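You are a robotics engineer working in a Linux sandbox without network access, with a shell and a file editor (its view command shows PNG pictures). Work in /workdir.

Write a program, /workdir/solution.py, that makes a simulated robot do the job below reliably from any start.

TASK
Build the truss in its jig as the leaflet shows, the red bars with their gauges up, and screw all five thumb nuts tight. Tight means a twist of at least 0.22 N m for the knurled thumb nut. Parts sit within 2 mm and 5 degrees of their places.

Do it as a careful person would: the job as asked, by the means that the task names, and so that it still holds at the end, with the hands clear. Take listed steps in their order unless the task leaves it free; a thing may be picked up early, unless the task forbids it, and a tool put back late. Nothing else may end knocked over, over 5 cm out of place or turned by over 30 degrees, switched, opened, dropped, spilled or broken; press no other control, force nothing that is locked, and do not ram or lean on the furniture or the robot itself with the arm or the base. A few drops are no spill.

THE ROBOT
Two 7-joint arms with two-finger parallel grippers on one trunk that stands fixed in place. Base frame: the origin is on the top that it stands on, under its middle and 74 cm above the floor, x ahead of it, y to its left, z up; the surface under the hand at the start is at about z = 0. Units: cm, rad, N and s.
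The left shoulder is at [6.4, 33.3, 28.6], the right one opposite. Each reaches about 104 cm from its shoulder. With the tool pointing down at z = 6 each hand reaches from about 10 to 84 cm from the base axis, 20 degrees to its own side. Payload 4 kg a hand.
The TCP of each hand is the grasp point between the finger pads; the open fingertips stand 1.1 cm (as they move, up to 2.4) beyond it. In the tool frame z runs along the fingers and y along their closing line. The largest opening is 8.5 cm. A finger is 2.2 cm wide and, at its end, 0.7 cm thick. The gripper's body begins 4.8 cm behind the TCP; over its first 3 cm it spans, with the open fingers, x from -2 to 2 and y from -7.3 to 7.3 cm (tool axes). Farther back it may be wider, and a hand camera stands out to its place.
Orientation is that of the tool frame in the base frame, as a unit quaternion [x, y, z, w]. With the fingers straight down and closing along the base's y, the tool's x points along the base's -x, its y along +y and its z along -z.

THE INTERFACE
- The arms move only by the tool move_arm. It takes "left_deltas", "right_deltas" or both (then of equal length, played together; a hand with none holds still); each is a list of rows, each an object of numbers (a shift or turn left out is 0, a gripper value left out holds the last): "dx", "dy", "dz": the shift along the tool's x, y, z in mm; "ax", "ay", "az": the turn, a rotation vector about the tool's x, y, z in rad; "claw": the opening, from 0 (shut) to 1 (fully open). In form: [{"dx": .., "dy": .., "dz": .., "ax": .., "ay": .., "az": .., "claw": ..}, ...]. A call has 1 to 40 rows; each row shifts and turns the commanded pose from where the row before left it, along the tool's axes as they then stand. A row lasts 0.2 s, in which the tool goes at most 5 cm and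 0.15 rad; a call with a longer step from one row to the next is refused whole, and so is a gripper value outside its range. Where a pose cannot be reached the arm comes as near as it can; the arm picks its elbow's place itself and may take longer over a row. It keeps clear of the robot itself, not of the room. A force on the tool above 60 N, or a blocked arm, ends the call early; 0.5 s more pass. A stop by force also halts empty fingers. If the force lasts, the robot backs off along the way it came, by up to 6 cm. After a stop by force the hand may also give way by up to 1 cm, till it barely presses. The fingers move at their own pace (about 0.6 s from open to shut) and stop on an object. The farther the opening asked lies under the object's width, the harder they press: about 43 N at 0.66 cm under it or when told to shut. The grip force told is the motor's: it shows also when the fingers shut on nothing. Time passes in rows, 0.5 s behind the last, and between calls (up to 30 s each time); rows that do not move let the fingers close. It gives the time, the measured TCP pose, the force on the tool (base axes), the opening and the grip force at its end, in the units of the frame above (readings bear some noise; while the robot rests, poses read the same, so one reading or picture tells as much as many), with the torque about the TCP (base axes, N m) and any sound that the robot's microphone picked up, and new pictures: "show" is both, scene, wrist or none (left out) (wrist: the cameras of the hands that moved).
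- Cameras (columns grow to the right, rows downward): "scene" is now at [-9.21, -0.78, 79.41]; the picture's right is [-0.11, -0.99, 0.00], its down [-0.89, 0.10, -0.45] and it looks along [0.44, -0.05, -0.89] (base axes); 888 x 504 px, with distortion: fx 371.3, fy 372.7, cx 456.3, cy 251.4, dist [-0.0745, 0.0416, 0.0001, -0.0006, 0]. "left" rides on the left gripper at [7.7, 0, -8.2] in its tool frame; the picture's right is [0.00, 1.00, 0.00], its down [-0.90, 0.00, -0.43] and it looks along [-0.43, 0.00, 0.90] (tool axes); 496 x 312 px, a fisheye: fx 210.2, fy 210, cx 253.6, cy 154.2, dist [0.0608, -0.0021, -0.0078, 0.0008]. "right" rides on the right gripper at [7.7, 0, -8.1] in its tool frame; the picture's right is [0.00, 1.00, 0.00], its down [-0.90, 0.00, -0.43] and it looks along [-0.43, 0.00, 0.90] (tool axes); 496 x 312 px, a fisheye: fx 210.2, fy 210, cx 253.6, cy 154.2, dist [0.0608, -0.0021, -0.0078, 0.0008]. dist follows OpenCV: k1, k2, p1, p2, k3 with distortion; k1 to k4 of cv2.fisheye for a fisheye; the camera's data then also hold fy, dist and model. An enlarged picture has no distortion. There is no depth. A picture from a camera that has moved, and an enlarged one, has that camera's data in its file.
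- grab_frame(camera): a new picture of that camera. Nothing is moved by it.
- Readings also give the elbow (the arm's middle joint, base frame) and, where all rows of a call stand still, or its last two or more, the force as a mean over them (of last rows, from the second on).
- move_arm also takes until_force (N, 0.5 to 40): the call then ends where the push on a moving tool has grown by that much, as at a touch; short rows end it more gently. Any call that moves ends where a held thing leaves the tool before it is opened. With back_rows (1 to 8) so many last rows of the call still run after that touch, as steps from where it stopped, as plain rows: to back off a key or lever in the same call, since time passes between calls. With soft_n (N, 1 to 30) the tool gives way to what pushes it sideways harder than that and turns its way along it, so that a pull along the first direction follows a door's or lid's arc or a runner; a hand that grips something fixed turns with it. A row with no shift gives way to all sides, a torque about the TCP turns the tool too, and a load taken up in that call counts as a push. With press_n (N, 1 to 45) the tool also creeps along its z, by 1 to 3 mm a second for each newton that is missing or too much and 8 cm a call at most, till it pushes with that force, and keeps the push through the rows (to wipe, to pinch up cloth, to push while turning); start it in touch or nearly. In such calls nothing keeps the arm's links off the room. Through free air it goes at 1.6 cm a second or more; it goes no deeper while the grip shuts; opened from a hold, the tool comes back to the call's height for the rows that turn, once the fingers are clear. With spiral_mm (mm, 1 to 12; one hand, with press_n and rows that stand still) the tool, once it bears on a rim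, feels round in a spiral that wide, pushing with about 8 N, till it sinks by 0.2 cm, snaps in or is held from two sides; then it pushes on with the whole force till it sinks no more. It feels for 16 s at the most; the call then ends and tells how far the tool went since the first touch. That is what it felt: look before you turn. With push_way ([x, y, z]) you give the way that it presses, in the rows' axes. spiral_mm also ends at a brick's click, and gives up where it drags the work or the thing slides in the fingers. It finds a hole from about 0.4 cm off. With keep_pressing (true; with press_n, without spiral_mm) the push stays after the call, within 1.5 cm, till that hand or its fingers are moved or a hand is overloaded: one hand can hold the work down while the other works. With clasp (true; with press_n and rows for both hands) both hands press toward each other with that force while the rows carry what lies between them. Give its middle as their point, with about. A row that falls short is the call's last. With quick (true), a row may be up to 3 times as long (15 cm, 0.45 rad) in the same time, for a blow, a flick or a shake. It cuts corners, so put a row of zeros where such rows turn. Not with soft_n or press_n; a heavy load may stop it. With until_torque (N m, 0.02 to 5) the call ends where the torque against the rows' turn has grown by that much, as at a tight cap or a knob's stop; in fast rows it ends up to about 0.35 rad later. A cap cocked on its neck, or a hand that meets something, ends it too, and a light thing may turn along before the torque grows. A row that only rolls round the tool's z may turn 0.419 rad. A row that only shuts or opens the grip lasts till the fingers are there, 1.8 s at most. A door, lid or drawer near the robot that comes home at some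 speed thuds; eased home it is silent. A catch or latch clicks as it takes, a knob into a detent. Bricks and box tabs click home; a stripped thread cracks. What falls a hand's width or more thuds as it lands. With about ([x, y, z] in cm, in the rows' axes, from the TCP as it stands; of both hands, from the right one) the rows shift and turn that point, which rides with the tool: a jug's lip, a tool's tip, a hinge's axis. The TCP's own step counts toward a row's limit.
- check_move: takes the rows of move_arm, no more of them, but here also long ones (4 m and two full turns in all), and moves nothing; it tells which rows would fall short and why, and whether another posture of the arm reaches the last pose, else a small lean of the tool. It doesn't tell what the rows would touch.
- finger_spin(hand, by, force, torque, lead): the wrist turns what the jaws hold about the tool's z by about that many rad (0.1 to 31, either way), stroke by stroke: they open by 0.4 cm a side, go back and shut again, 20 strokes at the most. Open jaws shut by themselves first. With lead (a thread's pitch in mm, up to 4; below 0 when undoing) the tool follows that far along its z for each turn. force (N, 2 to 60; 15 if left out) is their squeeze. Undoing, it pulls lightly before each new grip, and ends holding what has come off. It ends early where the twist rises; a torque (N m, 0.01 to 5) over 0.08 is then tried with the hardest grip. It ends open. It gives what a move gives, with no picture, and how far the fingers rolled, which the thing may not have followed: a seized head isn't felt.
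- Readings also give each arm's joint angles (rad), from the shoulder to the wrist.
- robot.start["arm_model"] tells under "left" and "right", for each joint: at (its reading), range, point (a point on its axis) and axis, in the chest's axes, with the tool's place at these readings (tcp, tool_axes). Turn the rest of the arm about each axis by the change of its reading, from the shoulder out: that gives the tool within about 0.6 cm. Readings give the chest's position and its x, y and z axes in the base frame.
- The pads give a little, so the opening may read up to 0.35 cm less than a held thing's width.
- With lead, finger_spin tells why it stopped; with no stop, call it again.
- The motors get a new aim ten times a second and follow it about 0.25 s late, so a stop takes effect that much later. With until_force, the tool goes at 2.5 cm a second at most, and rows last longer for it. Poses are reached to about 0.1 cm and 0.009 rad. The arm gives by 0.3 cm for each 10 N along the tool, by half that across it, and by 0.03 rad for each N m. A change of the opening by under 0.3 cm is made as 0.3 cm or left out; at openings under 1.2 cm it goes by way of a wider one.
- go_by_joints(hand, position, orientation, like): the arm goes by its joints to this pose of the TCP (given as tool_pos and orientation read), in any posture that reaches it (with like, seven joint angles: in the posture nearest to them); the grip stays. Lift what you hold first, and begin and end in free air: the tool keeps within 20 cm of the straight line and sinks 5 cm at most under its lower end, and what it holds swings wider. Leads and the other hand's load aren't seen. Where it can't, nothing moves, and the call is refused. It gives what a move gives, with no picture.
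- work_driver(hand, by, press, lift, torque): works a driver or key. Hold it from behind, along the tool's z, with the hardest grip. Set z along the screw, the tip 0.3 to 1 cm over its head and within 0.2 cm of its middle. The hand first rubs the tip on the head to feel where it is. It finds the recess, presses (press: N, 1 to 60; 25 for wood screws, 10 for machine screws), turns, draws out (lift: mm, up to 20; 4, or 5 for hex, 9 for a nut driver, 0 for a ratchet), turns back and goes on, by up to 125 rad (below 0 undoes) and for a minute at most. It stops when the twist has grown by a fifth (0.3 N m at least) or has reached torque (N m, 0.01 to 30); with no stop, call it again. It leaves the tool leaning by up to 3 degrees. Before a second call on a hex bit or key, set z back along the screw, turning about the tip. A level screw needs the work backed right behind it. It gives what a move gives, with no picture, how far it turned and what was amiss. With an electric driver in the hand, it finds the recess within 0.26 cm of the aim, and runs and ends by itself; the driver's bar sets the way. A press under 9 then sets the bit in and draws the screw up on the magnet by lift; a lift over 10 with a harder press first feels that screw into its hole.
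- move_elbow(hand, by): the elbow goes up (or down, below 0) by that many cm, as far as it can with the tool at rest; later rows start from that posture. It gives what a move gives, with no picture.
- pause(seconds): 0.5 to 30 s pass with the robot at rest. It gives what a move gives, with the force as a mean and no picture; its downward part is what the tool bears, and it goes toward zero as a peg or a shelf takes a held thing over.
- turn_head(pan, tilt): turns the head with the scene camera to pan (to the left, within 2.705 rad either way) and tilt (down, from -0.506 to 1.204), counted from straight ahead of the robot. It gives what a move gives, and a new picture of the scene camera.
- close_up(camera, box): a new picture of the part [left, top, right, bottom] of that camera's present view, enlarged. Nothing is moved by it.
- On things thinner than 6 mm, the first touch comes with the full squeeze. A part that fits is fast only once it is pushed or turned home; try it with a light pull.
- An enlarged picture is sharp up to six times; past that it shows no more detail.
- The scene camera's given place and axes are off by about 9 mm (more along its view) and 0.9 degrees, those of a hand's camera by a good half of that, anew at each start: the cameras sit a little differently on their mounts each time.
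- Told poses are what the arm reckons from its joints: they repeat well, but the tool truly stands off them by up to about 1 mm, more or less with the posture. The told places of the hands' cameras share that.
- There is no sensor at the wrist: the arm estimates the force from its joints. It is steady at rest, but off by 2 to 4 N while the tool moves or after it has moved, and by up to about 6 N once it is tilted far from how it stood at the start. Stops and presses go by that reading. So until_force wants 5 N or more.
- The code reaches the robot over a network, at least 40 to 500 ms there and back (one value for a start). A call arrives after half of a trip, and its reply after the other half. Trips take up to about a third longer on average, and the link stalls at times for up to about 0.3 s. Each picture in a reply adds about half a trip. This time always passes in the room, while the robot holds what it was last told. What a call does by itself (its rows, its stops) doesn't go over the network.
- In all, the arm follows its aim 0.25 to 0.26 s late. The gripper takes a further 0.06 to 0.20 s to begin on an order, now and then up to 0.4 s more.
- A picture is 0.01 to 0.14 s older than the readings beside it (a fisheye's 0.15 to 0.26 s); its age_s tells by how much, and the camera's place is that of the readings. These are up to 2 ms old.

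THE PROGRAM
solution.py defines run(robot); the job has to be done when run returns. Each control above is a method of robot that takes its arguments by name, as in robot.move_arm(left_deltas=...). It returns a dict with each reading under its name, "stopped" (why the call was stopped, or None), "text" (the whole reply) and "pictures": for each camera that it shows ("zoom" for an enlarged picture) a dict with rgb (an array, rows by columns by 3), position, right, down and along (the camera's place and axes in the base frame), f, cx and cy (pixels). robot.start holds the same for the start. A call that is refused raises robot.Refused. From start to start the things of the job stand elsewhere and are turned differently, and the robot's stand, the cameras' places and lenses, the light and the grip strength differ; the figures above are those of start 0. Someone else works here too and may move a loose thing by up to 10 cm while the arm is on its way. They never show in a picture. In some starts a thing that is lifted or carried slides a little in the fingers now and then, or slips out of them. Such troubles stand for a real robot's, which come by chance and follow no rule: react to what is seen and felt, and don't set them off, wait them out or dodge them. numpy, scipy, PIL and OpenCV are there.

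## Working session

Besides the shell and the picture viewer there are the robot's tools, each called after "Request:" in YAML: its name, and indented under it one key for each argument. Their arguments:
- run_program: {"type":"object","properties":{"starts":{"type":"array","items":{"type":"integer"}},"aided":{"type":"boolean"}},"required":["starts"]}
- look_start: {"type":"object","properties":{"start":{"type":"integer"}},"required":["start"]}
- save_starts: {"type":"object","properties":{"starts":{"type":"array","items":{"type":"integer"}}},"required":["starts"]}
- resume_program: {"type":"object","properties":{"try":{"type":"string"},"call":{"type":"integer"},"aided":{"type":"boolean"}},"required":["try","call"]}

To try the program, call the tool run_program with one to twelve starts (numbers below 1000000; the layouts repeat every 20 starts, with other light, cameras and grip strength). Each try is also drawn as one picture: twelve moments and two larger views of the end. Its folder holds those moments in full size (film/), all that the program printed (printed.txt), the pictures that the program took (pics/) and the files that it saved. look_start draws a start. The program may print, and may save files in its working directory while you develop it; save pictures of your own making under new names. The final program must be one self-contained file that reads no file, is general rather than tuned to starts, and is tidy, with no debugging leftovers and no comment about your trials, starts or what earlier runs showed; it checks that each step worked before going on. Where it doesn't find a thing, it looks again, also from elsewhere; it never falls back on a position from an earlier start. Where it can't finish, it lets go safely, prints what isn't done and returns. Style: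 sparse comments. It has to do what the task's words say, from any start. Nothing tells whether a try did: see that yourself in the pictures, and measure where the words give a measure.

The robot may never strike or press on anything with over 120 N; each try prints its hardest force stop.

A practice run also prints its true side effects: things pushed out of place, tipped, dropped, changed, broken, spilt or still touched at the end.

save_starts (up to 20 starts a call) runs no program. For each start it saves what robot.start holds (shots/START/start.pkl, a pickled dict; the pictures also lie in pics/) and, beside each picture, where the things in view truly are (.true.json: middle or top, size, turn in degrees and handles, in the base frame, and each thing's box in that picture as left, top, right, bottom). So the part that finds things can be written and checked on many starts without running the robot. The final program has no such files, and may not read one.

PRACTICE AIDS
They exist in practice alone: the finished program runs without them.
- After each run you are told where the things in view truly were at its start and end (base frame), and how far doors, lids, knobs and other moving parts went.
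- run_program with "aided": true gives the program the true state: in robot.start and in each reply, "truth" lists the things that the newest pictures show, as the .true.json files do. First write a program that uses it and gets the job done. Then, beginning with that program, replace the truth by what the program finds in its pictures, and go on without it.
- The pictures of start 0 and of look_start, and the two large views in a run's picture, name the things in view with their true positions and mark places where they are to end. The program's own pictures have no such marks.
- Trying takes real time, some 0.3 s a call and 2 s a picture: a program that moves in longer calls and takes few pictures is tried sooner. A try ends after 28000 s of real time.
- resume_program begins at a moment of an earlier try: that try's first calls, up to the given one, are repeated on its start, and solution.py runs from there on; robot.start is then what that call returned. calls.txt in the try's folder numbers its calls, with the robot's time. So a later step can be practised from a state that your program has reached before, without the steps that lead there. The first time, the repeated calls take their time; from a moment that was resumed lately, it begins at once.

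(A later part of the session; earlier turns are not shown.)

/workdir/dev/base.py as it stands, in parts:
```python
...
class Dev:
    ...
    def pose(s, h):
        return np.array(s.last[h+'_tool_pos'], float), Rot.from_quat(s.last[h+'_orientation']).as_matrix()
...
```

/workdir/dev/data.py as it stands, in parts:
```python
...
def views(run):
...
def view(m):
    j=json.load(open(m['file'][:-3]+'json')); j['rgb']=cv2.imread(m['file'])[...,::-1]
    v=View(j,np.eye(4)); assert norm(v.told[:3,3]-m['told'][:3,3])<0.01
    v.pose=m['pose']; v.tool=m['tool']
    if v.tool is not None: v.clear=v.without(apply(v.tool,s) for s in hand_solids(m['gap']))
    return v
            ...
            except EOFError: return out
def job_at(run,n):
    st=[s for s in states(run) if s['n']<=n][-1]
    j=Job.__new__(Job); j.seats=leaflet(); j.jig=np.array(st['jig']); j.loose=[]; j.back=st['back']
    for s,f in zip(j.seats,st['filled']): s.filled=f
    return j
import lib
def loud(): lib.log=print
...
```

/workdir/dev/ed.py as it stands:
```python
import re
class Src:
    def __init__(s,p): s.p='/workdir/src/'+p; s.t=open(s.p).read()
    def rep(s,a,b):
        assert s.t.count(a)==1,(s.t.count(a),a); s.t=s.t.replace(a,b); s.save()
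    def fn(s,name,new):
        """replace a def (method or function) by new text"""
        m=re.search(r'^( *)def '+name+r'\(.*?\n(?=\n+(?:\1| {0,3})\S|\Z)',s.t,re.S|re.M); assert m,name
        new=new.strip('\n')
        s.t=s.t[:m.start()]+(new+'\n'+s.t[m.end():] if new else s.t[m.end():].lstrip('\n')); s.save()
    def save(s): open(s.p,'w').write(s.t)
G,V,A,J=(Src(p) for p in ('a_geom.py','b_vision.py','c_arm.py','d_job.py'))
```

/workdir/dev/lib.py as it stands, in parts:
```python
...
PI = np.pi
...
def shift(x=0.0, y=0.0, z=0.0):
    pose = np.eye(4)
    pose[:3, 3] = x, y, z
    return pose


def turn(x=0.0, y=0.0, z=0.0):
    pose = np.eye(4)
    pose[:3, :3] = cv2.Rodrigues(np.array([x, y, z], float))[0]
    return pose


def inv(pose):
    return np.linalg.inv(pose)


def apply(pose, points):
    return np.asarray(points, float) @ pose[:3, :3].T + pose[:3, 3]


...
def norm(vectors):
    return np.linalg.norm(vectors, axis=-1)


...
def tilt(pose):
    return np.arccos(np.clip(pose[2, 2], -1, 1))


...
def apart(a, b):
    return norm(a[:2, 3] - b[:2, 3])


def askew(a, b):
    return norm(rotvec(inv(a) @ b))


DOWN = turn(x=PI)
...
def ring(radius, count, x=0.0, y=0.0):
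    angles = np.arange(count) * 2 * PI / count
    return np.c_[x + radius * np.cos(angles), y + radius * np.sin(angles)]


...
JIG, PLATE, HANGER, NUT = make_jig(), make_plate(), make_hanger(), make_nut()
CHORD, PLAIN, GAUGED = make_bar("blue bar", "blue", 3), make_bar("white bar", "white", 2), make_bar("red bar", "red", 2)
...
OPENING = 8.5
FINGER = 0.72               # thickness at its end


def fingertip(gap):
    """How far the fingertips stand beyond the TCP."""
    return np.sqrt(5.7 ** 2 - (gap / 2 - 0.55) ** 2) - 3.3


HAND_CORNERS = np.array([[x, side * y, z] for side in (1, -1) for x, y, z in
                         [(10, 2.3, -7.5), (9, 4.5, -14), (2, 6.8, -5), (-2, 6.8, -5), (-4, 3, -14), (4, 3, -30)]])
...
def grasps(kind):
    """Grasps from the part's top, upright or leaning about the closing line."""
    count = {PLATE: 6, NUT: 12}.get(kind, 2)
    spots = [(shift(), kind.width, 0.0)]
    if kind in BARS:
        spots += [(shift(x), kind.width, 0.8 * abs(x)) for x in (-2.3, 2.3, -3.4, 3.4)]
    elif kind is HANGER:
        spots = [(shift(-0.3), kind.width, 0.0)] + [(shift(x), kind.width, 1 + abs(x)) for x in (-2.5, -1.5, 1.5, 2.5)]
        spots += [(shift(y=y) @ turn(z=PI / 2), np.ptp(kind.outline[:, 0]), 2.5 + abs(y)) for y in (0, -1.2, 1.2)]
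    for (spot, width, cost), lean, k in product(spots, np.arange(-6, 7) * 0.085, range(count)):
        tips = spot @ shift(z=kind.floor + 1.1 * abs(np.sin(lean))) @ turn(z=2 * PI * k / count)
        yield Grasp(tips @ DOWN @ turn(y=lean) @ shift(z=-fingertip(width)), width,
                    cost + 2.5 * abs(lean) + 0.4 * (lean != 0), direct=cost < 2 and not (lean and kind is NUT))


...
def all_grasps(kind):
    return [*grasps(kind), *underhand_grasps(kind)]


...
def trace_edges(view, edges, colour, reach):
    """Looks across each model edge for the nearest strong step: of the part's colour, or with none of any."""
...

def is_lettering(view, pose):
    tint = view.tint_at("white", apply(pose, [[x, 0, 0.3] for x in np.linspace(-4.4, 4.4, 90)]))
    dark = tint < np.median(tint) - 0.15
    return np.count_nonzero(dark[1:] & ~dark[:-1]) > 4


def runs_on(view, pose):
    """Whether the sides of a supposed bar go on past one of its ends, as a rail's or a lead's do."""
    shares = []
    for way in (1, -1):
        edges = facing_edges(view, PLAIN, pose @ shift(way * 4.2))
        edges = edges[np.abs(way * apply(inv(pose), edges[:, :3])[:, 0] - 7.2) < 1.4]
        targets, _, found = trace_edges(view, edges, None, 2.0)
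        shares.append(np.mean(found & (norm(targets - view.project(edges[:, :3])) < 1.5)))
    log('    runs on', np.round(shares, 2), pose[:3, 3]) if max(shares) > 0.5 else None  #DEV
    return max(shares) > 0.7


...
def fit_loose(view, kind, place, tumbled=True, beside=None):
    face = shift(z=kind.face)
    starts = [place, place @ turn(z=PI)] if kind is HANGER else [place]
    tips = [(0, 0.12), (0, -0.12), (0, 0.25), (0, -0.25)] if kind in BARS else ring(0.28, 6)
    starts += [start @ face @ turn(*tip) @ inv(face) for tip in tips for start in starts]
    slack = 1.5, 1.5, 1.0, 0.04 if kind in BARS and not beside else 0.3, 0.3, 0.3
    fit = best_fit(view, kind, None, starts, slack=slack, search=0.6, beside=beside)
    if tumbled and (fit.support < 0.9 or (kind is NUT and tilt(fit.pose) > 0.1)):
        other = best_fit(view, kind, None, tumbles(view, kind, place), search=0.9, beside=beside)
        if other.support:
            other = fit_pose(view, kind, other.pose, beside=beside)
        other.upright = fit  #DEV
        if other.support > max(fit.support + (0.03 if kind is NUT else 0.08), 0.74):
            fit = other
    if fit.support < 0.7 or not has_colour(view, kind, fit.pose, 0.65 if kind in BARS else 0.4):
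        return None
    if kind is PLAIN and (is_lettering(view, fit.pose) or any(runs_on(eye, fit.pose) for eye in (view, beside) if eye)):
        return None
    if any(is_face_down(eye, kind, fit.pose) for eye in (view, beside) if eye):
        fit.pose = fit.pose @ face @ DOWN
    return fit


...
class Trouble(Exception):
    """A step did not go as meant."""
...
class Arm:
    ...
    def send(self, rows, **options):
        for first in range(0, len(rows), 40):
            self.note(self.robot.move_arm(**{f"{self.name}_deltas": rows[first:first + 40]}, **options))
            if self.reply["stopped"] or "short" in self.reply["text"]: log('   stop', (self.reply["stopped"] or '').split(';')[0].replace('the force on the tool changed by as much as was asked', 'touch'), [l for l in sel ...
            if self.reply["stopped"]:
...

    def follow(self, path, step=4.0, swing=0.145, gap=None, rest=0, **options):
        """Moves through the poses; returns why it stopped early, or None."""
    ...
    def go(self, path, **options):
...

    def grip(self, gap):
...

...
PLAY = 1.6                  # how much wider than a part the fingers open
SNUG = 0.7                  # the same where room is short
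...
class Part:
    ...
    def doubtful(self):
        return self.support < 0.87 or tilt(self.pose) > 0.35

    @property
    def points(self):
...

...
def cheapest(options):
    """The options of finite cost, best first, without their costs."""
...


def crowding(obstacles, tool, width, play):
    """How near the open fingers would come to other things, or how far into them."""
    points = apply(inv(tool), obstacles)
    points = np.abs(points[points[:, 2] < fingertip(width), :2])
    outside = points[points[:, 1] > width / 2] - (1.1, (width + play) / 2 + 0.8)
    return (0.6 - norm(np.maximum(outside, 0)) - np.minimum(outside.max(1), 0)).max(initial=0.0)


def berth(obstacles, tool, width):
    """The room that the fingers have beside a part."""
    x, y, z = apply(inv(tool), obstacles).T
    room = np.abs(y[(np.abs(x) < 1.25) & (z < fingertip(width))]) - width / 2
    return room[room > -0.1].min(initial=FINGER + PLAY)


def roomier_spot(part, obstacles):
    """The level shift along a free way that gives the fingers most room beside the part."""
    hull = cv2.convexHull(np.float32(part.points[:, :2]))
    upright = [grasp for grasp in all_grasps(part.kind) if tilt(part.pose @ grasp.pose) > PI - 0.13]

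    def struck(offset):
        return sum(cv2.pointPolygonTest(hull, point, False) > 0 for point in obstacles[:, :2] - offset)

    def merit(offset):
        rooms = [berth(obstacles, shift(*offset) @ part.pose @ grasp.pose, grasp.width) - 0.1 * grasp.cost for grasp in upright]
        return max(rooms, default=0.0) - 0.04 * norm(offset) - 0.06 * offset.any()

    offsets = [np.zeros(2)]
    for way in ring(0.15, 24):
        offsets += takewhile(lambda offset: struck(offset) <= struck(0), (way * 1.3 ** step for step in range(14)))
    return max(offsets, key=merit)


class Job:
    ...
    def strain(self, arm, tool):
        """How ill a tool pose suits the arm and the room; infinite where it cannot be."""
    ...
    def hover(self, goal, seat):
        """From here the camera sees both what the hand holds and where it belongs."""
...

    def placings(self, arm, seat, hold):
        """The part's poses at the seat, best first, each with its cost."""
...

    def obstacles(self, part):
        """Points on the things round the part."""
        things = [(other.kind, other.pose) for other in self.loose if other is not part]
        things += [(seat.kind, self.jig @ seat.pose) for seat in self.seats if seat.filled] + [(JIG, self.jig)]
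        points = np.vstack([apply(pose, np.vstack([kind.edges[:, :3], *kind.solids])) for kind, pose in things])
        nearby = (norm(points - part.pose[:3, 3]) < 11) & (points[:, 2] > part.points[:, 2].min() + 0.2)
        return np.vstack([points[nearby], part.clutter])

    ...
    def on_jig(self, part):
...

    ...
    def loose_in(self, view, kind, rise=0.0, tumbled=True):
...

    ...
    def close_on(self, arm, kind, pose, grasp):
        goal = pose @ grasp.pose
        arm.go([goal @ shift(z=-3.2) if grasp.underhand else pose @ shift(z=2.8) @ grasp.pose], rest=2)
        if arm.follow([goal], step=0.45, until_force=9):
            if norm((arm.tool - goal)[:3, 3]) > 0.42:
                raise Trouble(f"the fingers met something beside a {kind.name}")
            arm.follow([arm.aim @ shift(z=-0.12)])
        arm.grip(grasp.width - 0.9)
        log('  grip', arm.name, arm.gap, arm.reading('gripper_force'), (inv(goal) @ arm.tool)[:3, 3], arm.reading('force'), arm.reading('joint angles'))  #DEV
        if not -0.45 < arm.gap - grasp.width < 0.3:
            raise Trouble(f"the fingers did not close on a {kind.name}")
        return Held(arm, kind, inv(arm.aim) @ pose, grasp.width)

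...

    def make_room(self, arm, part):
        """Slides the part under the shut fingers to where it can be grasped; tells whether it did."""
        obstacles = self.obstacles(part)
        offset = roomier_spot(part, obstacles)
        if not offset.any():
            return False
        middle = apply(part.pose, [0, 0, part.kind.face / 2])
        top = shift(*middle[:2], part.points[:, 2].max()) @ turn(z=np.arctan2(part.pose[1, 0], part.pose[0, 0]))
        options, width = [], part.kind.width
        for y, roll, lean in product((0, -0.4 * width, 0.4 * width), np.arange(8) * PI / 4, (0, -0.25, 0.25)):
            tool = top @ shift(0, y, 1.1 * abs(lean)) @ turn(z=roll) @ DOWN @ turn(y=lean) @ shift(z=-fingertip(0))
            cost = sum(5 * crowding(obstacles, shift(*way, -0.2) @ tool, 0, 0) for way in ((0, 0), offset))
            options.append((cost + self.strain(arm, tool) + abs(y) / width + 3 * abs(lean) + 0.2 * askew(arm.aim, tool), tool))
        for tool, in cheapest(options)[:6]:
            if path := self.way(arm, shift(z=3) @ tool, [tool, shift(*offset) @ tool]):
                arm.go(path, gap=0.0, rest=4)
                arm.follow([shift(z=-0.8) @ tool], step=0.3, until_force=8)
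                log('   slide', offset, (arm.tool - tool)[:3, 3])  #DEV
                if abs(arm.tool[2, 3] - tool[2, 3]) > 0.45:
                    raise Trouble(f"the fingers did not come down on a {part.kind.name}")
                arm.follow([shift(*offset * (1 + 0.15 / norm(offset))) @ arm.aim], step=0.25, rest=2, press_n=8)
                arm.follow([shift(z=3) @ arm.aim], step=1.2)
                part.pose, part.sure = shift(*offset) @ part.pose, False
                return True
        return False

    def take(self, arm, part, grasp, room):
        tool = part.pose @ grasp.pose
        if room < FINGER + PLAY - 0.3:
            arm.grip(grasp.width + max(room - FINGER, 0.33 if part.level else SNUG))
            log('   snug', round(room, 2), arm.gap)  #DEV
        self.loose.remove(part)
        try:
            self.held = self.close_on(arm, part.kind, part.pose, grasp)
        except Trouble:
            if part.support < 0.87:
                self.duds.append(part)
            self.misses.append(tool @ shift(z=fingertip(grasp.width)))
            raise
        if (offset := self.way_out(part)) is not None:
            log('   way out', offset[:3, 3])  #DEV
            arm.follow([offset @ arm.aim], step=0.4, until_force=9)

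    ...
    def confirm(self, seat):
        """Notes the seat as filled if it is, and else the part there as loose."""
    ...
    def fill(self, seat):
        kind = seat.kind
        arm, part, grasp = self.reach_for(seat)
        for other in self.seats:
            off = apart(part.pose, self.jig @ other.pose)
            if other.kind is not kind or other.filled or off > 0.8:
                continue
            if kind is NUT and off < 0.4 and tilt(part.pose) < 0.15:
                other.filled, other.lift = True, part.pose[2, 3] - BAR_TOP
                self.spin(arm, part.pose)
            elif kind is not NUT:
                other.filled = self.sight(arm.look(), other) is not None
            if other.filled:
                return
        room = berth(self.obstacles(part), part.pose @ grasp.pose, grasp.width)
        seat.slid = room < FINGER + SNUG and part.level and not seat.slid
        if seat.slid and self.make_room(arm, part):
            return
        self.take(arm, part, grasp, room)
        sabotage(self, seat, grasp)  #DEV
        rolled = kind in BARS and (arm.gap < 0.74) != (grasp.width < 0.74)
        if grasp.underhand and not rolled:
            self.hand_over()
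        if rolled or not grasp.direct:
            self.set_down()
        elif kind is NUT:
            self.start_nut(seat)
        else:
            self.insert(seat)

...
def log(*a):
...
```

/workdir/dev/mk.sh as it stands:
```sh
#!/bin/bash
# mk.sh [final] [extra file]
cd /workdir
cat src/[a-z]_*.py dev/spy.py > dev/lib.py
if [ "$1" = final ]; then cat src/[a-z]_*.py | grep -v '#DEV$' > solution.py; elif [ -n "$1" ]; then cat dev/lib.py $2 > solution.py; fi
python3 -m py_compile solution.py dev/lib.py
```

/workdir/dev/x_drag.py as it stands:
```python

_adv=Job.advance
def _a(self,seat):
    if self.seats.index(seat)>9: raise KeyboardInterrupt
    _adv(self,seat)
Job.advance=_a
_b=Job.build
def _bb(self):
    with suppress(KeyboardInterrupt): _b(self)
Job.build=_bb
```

```bash
cd /workdir/dev && cat > e.py <<'E'
from ed import *
G.rep('''FINGER = 0.72               # thickness at its end
''','')
G.rep('''HAND_CORNERS = ''','''def finger_thickness(above_tip):
    return np.interp(above_tip, (0.45, 0.55, 0.95, 3.0, 4.0), (0.72, 1.1, 1.35, 1.4, 2.5))


HAND_CORNERS = ''')
G.rep('''    for (spot, width, cost), lean, k in product(''','''    if kind.height < 1:
        spots += [(spot @ shift(z=0.33 - kind.floor), width, cost + 2.0) for spot, width, cost in spots]
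    for (spot, width, cost), lean, k in product(''')
J.fn('crowding','''def flanks(obstacles, tool, width):
    """How far the obstacles beside a part are from the fingers that hold it: edgewise and outward."""
    x, y, z = apply(inv(tool), obstacles).T
    gaps = np.c_[np.abs(x) - 1.1, np.abs(y) - width / 2 - finger_thickness(fingertip(width) - z)]
    return gaps[(z < fingertip(width)) & (np.abs(y) > width / 2 - 0.1)]


def crowding(obstacles, tool, width, play):
    """How near the open fingers would come to other things, or how far into them."""
    outside = flanks(obstacles, tool, width) - (0, play / 2)
    return (0.4 - norm(np.maximum(outside, 0)) - np.minimum(outside.max(1), 0)).max(initial=0.0)
''')
J.fn('berth','''def berth(obstacles, tool, width):
    """The room that each finger has to open."""
    edgewise, outward = flanks(obstacles, tool, width).T
    return outward[edgewise < 0.15].min(initial=0.8 * PLAY)
''')
J.fn('roomier_spot','')
J.fn('make_room','''    def roomier_spot(self, part, obstacles):
        """The level shift along a free way that gives the fingers most room beside the part."""
        outline = part.points[:, :2]
        upright = [grasp for grasp in all_grasps(part.kind) if tilt(part.pose @ grasp.pose) > PI - 0.13]

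        def struck(offset):
            swept = cv2.convexHull(np.float32(np.vstack([outline, outline + offset])))
            return sum(cv2.pointPolygonTest(swept, point, False) > 0 for point in obstacles[:, :2])

        def is_free(offset):
            moved = replace(part, pose=shift(*offset) @ part.pose)
            inside = 10 < moved.points[:, 0].min() if offset[0] < 0 else moved.points[:, 0].max() < self.back
            return inside and self.on_jig(moved) == self.on_jig(part) and struck(offset) <= struck(0)

        def merit(offset):
            rooms = [berth(obstacles, shift(*offset) @ part.pose @ grasp.pose, grasp.width) - 0.05 * grasp.cost
                     for grasp in upright]
            return max(rooms, default=0.0) - 0.02 * norm(offset) - 0.06 * offset.any()

        offsets = [np.zeros(2)]
        for way in ring(0.2, 24) @ self.jig[:2, :2].T:
            offsets += takewhile(is_free, (way * 1.25 ** step for step in range(20)))
        return max(offsets, key=merit)

    def make_room(self, part):
        """Slides the part under the shut fingers to where it can be grasped; tells whether it did."""
        obstacles = self.obstacles(part)
        offset = self.roomier_spot(part, obstacles)
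        if not offset.any():
            return False
        middle = apply(part.pose, [0, 0, part.kind.face / 2])
        top = shift(*middle[:2], part.points[:, 2].max()) @ turn(z=np.arctan2(part.pose[1, 0], part.pose[0, 0]))
        options = []
        for arm, y, roll, lean in product(self.arms, np.arange(-2, 3) * 0.38, np.arange(8) * PI / 4, (0, -0.25, 0.25)):
            tool = top @ shift(0, y, 1.1 * abs(lean)) @ turn(z=roll) @ DOWN @ turn(y=lean) @ shift(z=-fingertip(0))
            tools = [shift(*offset * share) @ tool for share in (0, 0.5, 1)]
            cost = sum(5 * crowding(obstacles, pose, 0, 0) + self.strain(arm, pose) / 3 for pose in tools)
            options.append((cost + abs(y) + 3 * abs(lean) + 0.2 * askew(arm.aim, tool) + 0.02 * apart(arm.aim, tool), arm, tools))
        for arm, tools in cheapest(options)[:6]:
            if path := self.way(arm, shift(z=3) @ tools[0], tools):
                break
        else:
            return False
        arm.go(path, gap=0.0, rest=4)
        arm.follow([shift(z=-0.8) @ tools[0]], step=0.3, until_force=8)
        log('   slide', offset, (arm.tool - tools[0])[:3, 3], (inv(top) @ tools[0])[:3, 3])  #DEV
        if abs(arm.tool[2, 3] - tools[0][2, 3]) > 0.45:
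            raise Trouble(f"the fingers did not come down on a {part.kind.name}")
        arm.follow([shift(*offset * (1 + 0.15 / norm(offset))) @ arm.aim], step=0.25, rest=2, press_n=8)
        arm.follow([shift(z=3) @ arm.aim], step=1.2)
        part.pose, part.sure = shift(*offset) @ part.pose, False
        return True
''')
J.rep('''        if room < FINGER + PLAY - 0.3:
            arm.grip(grasp.width + max(room - FINGER, 0.33 if part.level else SNUG))''','''        if room < 0.7 * PLAY:
            arm.grip(grasp.width + max(room, 0.35 if part.level else SNUG))''')
J.rep('room < FINGER + SNUG and','room < SNUG and')
J.rep('self.make_room(arm, part)','self.make_room(part)')
J.rep('''            if norm((arm.tool - goal)[:3, 3]) > 0.42:
''','''            log('   met', (inv(goal) @ arm.tool)[:3, 3])  #DEV
            if norm((arm.tool - goal)[:3, 3]) > 0.42:
''')
V.rep('''trace_edges(view, edges, None, 2.0)
        shares''','''trace_edges(view, edges, "white", 2.0)
        shares''')
V.rep('''    if kind is PLAIN and (is_lettering(view, fit.pose) or any(runs_on(eye, fit.pose) for eye in (view, beside) if eye)):''','''    if kind is PLAIN and (is_lettering(view, fit.pose) or is_doubtful(fit) and runs_on(beside or view, fit.pose)):''')
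V.rep('''def is_lettering(''','''def is_doubtful(fit):
    return fit.support < 0.87 or tilt(fit.pose) > 0.35


def is_lettering(''')
J.rep('''        return self.support < 0.87 or tilt(self.pose) > 0.35
''','''        return is_doubtful(self)
''')
E
python3 e.py; ./mk.sh; cat > t.py <<'E'
from data import *
loud(); ims=[]
for run,n,k in (('017_start208',231,PLAIN),('017_start208',234,PLAIN),('016_start105',616,HANGER),('016_start108',333,PLAIN),('016_start108',381,PLAIN),('016_start108',393,PLAIN)):
    V=views(run); j=job_at(run,n); v=view(V[n]); P=[q for r in (0,2) for q in j.loose_in(v,k,r)]
    print(len(P))
    for q in P[:1]:
        o=j.obstacles(q); t=time.time(); g=[g for g in grasps(k) if g.cost==0][0]
        print(n,round(q.support,2),q.pose[:3,3],round(tilt(q.pose),2),len(q.clutter),len(o),berth(o,q.pose@g.pose,g.width),j.roomier_spot(q,o),time.time()-t)
E
python3 t.py; python3 resume.py 017_start208 231 x_drag.py
```

```text
    runs on [1.   0.83] [ 39.784 -21.46    2.357]
    runs on [1.   0.75] [ 33.936 -21.713   2.172]
    runs on [0.75 1.  ] [ 32.744 -23.293   4.201]
    runs on [0.82 1.  ] [ 38.613 -23.353   4.124]
2
231 1.0 [33.034 -9.901  1.304] 0.03 0 314 0.3195601909730392 [-0.001 -1.192] 1.402937412261963
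1
234 1.0 [ 33.83  -10.015   0.034] 0.02 160 420 -0.2631920395994072 [-11.102   0.006] 1.2275803089141846
2
616 1.0 [35.323 -6.33   1.3  ] 0.01 0 1307 -0.8795377380078289 [ 0.002 -2.328] 2.3796536922454834
0
2
381 0.96 [28.259 15.54   1.302] 1.9 0 1054 1.2800000000000002 [0. 0.] 0.09709715843200684
    runs on [0.18 0.55] [36.156 15.079  6.85 ]
2
393 0.96 [28.467 15.785  1.912] 1.91 0 1070 1.2800000000000002 [0. 0.] 0.08147263526916504
```

Request:
resume_program:
  try: "017_start208"
  call: 231
  aided: true

```text
start 208: the program ran to its end; ended at 482 s after 52 calls; force stops 0; side effects: none; picture: runs/022_start208/film.png
truly, at the start (base frame, cm): truss jig middle [31.0, 8.5, 1.3], turned -90.0 degrees; gusset plate middle [38.5, 42.7, 2.2], turned -90.0 degrees; gusset plate middle [38.1, 32.2, 2.2], turned -29.0 degrees; gusset plate middle [30.0, 42.7, 2.2], turned -90.0 degrees; gusset plate middle [29.0, 35.4, 2.2], turned -41.0 degrees; gusset plate middle [21.5, 42.7, 2.2], turned -90.0 degrees; chord bar middle [37.6, -14.3, 2.1], turned 0.0 degrees; chord bar middle [37.5, -24.5, 2.1], turned 0.0 degrees; chord bar middle [37.5, -31.3, 2.1], turned 0.0 degrees; plain bar middle [37.5, -21.1, 2.1], turned 0.0 degrees; plain bar middle [37.5, -34.7, 2.1], turned 0.0 degrees; gauged bar middle [37.6, -17.7, 2.1], turned 0.0 degrees; gauged bar middle [37.5, -27.9, 2.1], turned 0.0 degrees; load hanger middle [21.7, 34.3, 1.9], turned -90.0 degrees; knurled thumb nut middle [26.6, -16.0, 1.6], turned -90.0 degrees; knurled thumb nut middle [27.0, -26.9, 1.6], turned 46.0 degrees
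truly, at the end (base frame, cm): truss jig middle [31.0, 8.5, 1.3], turned -90.0 degrees; gusset plate middle [37.8, 15.0, 2.8], turned -150.0 degrees; gusset plate middle [26.6, 21.4, 2.8], turned -151.0 degrees; gusset plate middle [26.6, -4.5, 2.8], turned 150.0 degrees; gusset plate middle [26.6, 8.5, 2.8], turned 150.0 degrees; gusset plate middle [37.9, 2.0, 2.8], turned 91.0 degrees; chord bar middle [26.6, 14.9, 2.9], turned 90.0 degrees; chord bar middle [26.6, 1.9, 2.9], turned 90.0 degrees; chord bar middle [37.8, 8.4, 2.9], turned 90.0 degrees; plain bar middle [32.2, 11.7, 2.9], turned 30.0 degrees; plain bar middle [32.2, -1.3, 2.9], turned 30.0 degrees; gauged bar middle [37.6, -17.7, 2.1], turned 0.0 degrees; gauged bar middle [37.5, -27.9, 2.1], turned 0.0 degrees; load hanger middle [21.7, 34.3, 1.9], turned -90.0 degrees; knurled thumb nut middle [26.6, -16.0, 1.6], turned -90.0 degrees; knurled thumb nut middle [27.0, -26.9, 1.6], turned 46.0 degrees
Trying again: a white bar is not where it was seen.
Not done: 2 x red bar not in its place, 1 x load hanger not in its place, 5 x thumb nut not in its place.
```

```bash
cd /workdir; grep -v "found \|runs on\| jig \| plate " runs/022_start208/log.txt | cut -c1-150 | head -40
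```

```text
233/0 seat 9 white bar
238/375 TROUBLE a white bar is not where it was seen
241/385 seat 9 white bar
241/385   options 466 [(3.37, 'right', 0.0, 2.0), (3.5, 'left', 0.0, 2.0), (3.78, 'left', 0.0, 2.0)]
244/397    look 0.96 [ 33.798 -10.032   0.017] [ 0.763 -0.134 -1.287] [-0.007 -0.029  0.006] 0.003
244/397    level [ 33.793 -10.033  -0.006]
247/408    stop stopped in row 13 (right hand): touch []
247/408    slide [-11.102   0.006] [0.107 0.013 0.042] [0.    0.    2.373]
250/420 seat 9 white bar
250/420   options 440 [(9.07, 'left', 0.34, 3.97), (9.1, 'left', 0.34, 3.97), (9.19, 'left', 0.42, 4.18)]
255/433    look 0.91 [ 23.055 -10.187   0.084] [ 0.364 -0.16   0.09 ] [-0.001 -0.007 -0.001] 0.008
255/433    level [ 23.063 -10.186   0.086]
256/434    snug -0.06 1.27
259/438   grip left 0.92 40.9 [ 0.129  0.136 -0.257] [-0.6, 1.3, 5.1] [1.405, 0.766, -0.155, 1.859, 0.763, 0.679, -2.251]
262/445    stop stopped in row 11 (left hand): touch []
262/445    set down [21.655 16.986  1.801] 0.0
264/447 seat 9 white bar
264/447   options 246 [(0.45, 'right', 0.0, 0.0), (1.13, 'right', 0.09, 0.61), (1.41, 'right', 0.17, 0.82)]
268/459    look 0.95 [21.56  17.016  1.424] [-0.095  0.03  -0.377] [0.    0.008 0.009] 0.005
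268/459    level [21.559 17.025  1.458]
271/464   grip right 0.92 40.9 [ 0.105 -0.068 -0.263] [-0.5, 0.7, 8.1] [1.264, 0.813, -0.009, 1.564, 0.005, 0.761, 0.314]
274/467    hold 0.83 0.68 [-0.058 -0.097  0.292] [-0.     0.001  0.004] gap 0.88 free 0.87 0.005
275/470    pre [-0.006 -0.031  0.809] [-0.001  0.006  0.001]
276/472    low [0.084 0.019 0.019] [0.004 0.003 0.002] [-0.5, -1.0, 12.6] [1.023, 0.628, 0.222, 1.967, -0.264, 0.571, -0.101]
276/472    height 0.02
282/477    sight 0.86 1.0 0.02 0.0 [-0.007 -0.011 -0.004] 0.009 free 0.86 0.11 of 9
282/477 seat 10 red bar
```

```bash
cd /workdir/dev && cat > e.py <<'E'
from ed import *
J.rep('''    def obstacles(self, part):''','''    def obstacles(self, part, radius=8.0):''')
J.rep('''(norm(points - part.pose[:3, 3]) < 11)''','''(norm(points - part.pose[:3, 3]) < radius)''')
J.rep('''        obstacles = self.obstacles(part)
        offset = ''','''        obstacles = self.obstacles(part, 20.0)
        offset = ''')
J.rep('''            rooms = [berth(obstacles, shift(*offset) @ part.pose @ grasp.pose, grasp.width) - 0.05 * grasp.cost
                     for grasp in upright]
            return max(rooms, default=0.0) - 0.02 * norm(offset) - 0.06 * offset.any()
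''','''            pose = shift(*offset) @ part.pose
            nearby = obstacles[norm(obstacles - pose[:3, 3]) < 8]
            rooms = [(berth(nearby, pose @ grasp.pose, grasp.width) - 0.05 * grasp.cost, grasp) for grasp in upright]
            reached = (room for room, grasp in sorted(rooms, key=lambda option: -option[0])
                       if any(self.strain(arm, pose @ grasp.pose) < 2 for arm in self.arms))
            return next(reached, -2.0) - 0.02 * norm(offset) - 0.06 * offset.any()
''')
J.rep('''struck(offset) <= struck(0)''','''struck(offset) <= touching''')
J.rep('''        offsets = [np.zeros(2)]
''','''        offsets, touching = [np.zeros(2)], struck(0)
''')
E
python3 e.py; ./mk.sh; sed -i 's/^def job_at(run,n):/class _R: start=pickle.load(open("\/workdir\/shots\/0\/start.pkl","rb"))\ndef job_at(run,n):/; s/^    return j$/    j.arms=[Arm(_R,"left"),Arm(_R,"right")]; j.misses=[]; j.duds=[]\n    return j/' data.py; python3 t.py | grep -v runs
```

```text
2
231 1.0 [33.034 -9.901  1.304] 0.03 0 80 0.3195601909730392 [-0.001 -1.192] 1.2603344917297363
1
234 1.0 [ 33.83  -10.015   0.034] 0.02 160 204 -0.2631920395994072 [-11.102   0.006] 1.0577287673950195
2
616 1.0 [35.323 -6.33   1.3  ] 0.01 0 880 -0.8795377380078289 [ 0.002 -2.328] 1.9991083145141602
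0
2
381 0.96 [28.259 15.54   1.302] 1.9 0 581 1.2800000000000002 [0. 0.] 0.04417777061462402
2
393 0.96 [28.467 15.785  1.912] 1.91 0 602 1.2800000000000002 [0. 0.] 0.05334925651550293
```

```bash
cd /workdir/dev && cat > t1.py <<'E'
from data import *
run,n,k='017_start208',234,PLAIN
V=views(run); j=job_at(run,n); v=view(V[n]); q=j.loose_in(v,k,0)[0]; o=j.obstacles(q,20)
up=[g for g in all_grasps(k) if tilt(q.pose@g.pose)>PI-0.13]
for d in (0,8.9,11.1,13.9):
    p=shift(-d)@q.pose
    r=sorted([(round(berth(o,p@g.pose,g.width),2),g.pose[0,3].round(1),round(g.cost,1),[round(j.strain(a,p@g.pose),1) for a in j.arms]) for g in up],key=lambda x:-x[0])
    print(d,r[:4])
print(0.2*1.25**19)
E
python3 t1.py
```

```text
0 [(0.13, -3.2, 5.3, [0.1, 0.1]), (0.13, -3.2, 5.3, [0.2, 0.8]), (0.12, -3.4, 4.7, [0.1, 0.0]), (0.12, -3.4, 4.7, [0.1, 0.6])]
8.9 [(0.15, -3.6, 5.3, [0.2, 0.5]), (0.15, -3.6, 5.3, [0.1, 0.3]), (0.13, -3.6, 3.3, [0.2, 0.5]), (0.13, -3.6, 3.3, [0.1, 0.3])]
11.1 [(0.08, -3.6, 5.3, [0.2, 0.6]), (0.08, -3.6, 5.3, [0.1, 0.4]), (0.06, -3.2, 5.3, [0.1, 0.1]), (0.06, -3.4, 4.7, [0.1, 0.1])]
13.9 [(1.28, -2.1, 2.5, [0.1, 0.1]), (1.28, -2.5, 2.5, [0.2, inf]), (1.28, -2.3, 1.8, [0.1, 0.3]), (1.28, -2.3, 1.8, [0.1, 0.5])]
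13.877787807814457
```

```bash
cd /workdir/dev && cat > x_sab2.py <<'E'


_rng=np.random.default_rng(); _done=Counter()
def sabotage(job, seat, grasp):
    i=job.seats.index(seat); kind=seat.kind; arm=job.held.arm
    if not grasp.direct: return
    _done[i]+=1
    if _rng.random()>{PLATE:0.3,NUT:0.55,HANGER:0.6}.get(kind,0.4)/_done[i]**2: return
    hold=job.held.pose; place=job.placings(arm,seat,hold)[0][1]
    path=job.way(arm,job.hover(place@inv(hold),seat))
    if not path: return
    rows=arm.rows(path,3.0,0.145)+[{},{}]; k=int(_rng.integers(1,min(len(rows),19)))
    rows[k]['claw']=min(1,(grasp.width+0.6)/OPENING); arm.send(rows[:k+3]); arm.aim=arm.tool
    arm.send([{},{}]); arm.aim=arm.tool
    log('SABOTAGE',k,len(rows),i,kind.name,arm.tool[:3,3]); arm.gap=0.0
    raise Trouble('sabotage')
def _screw(self,seat):
    if self.confirm(seat): seat.tight=True
Job.screw_home=_screw
_print=print
def print(*a,**k):
    if k or 'Trying' not in a[0]: _print(*a,**k)
E
./mk.sh dev dev/x_sab2.py
```

```text
(no output)
```

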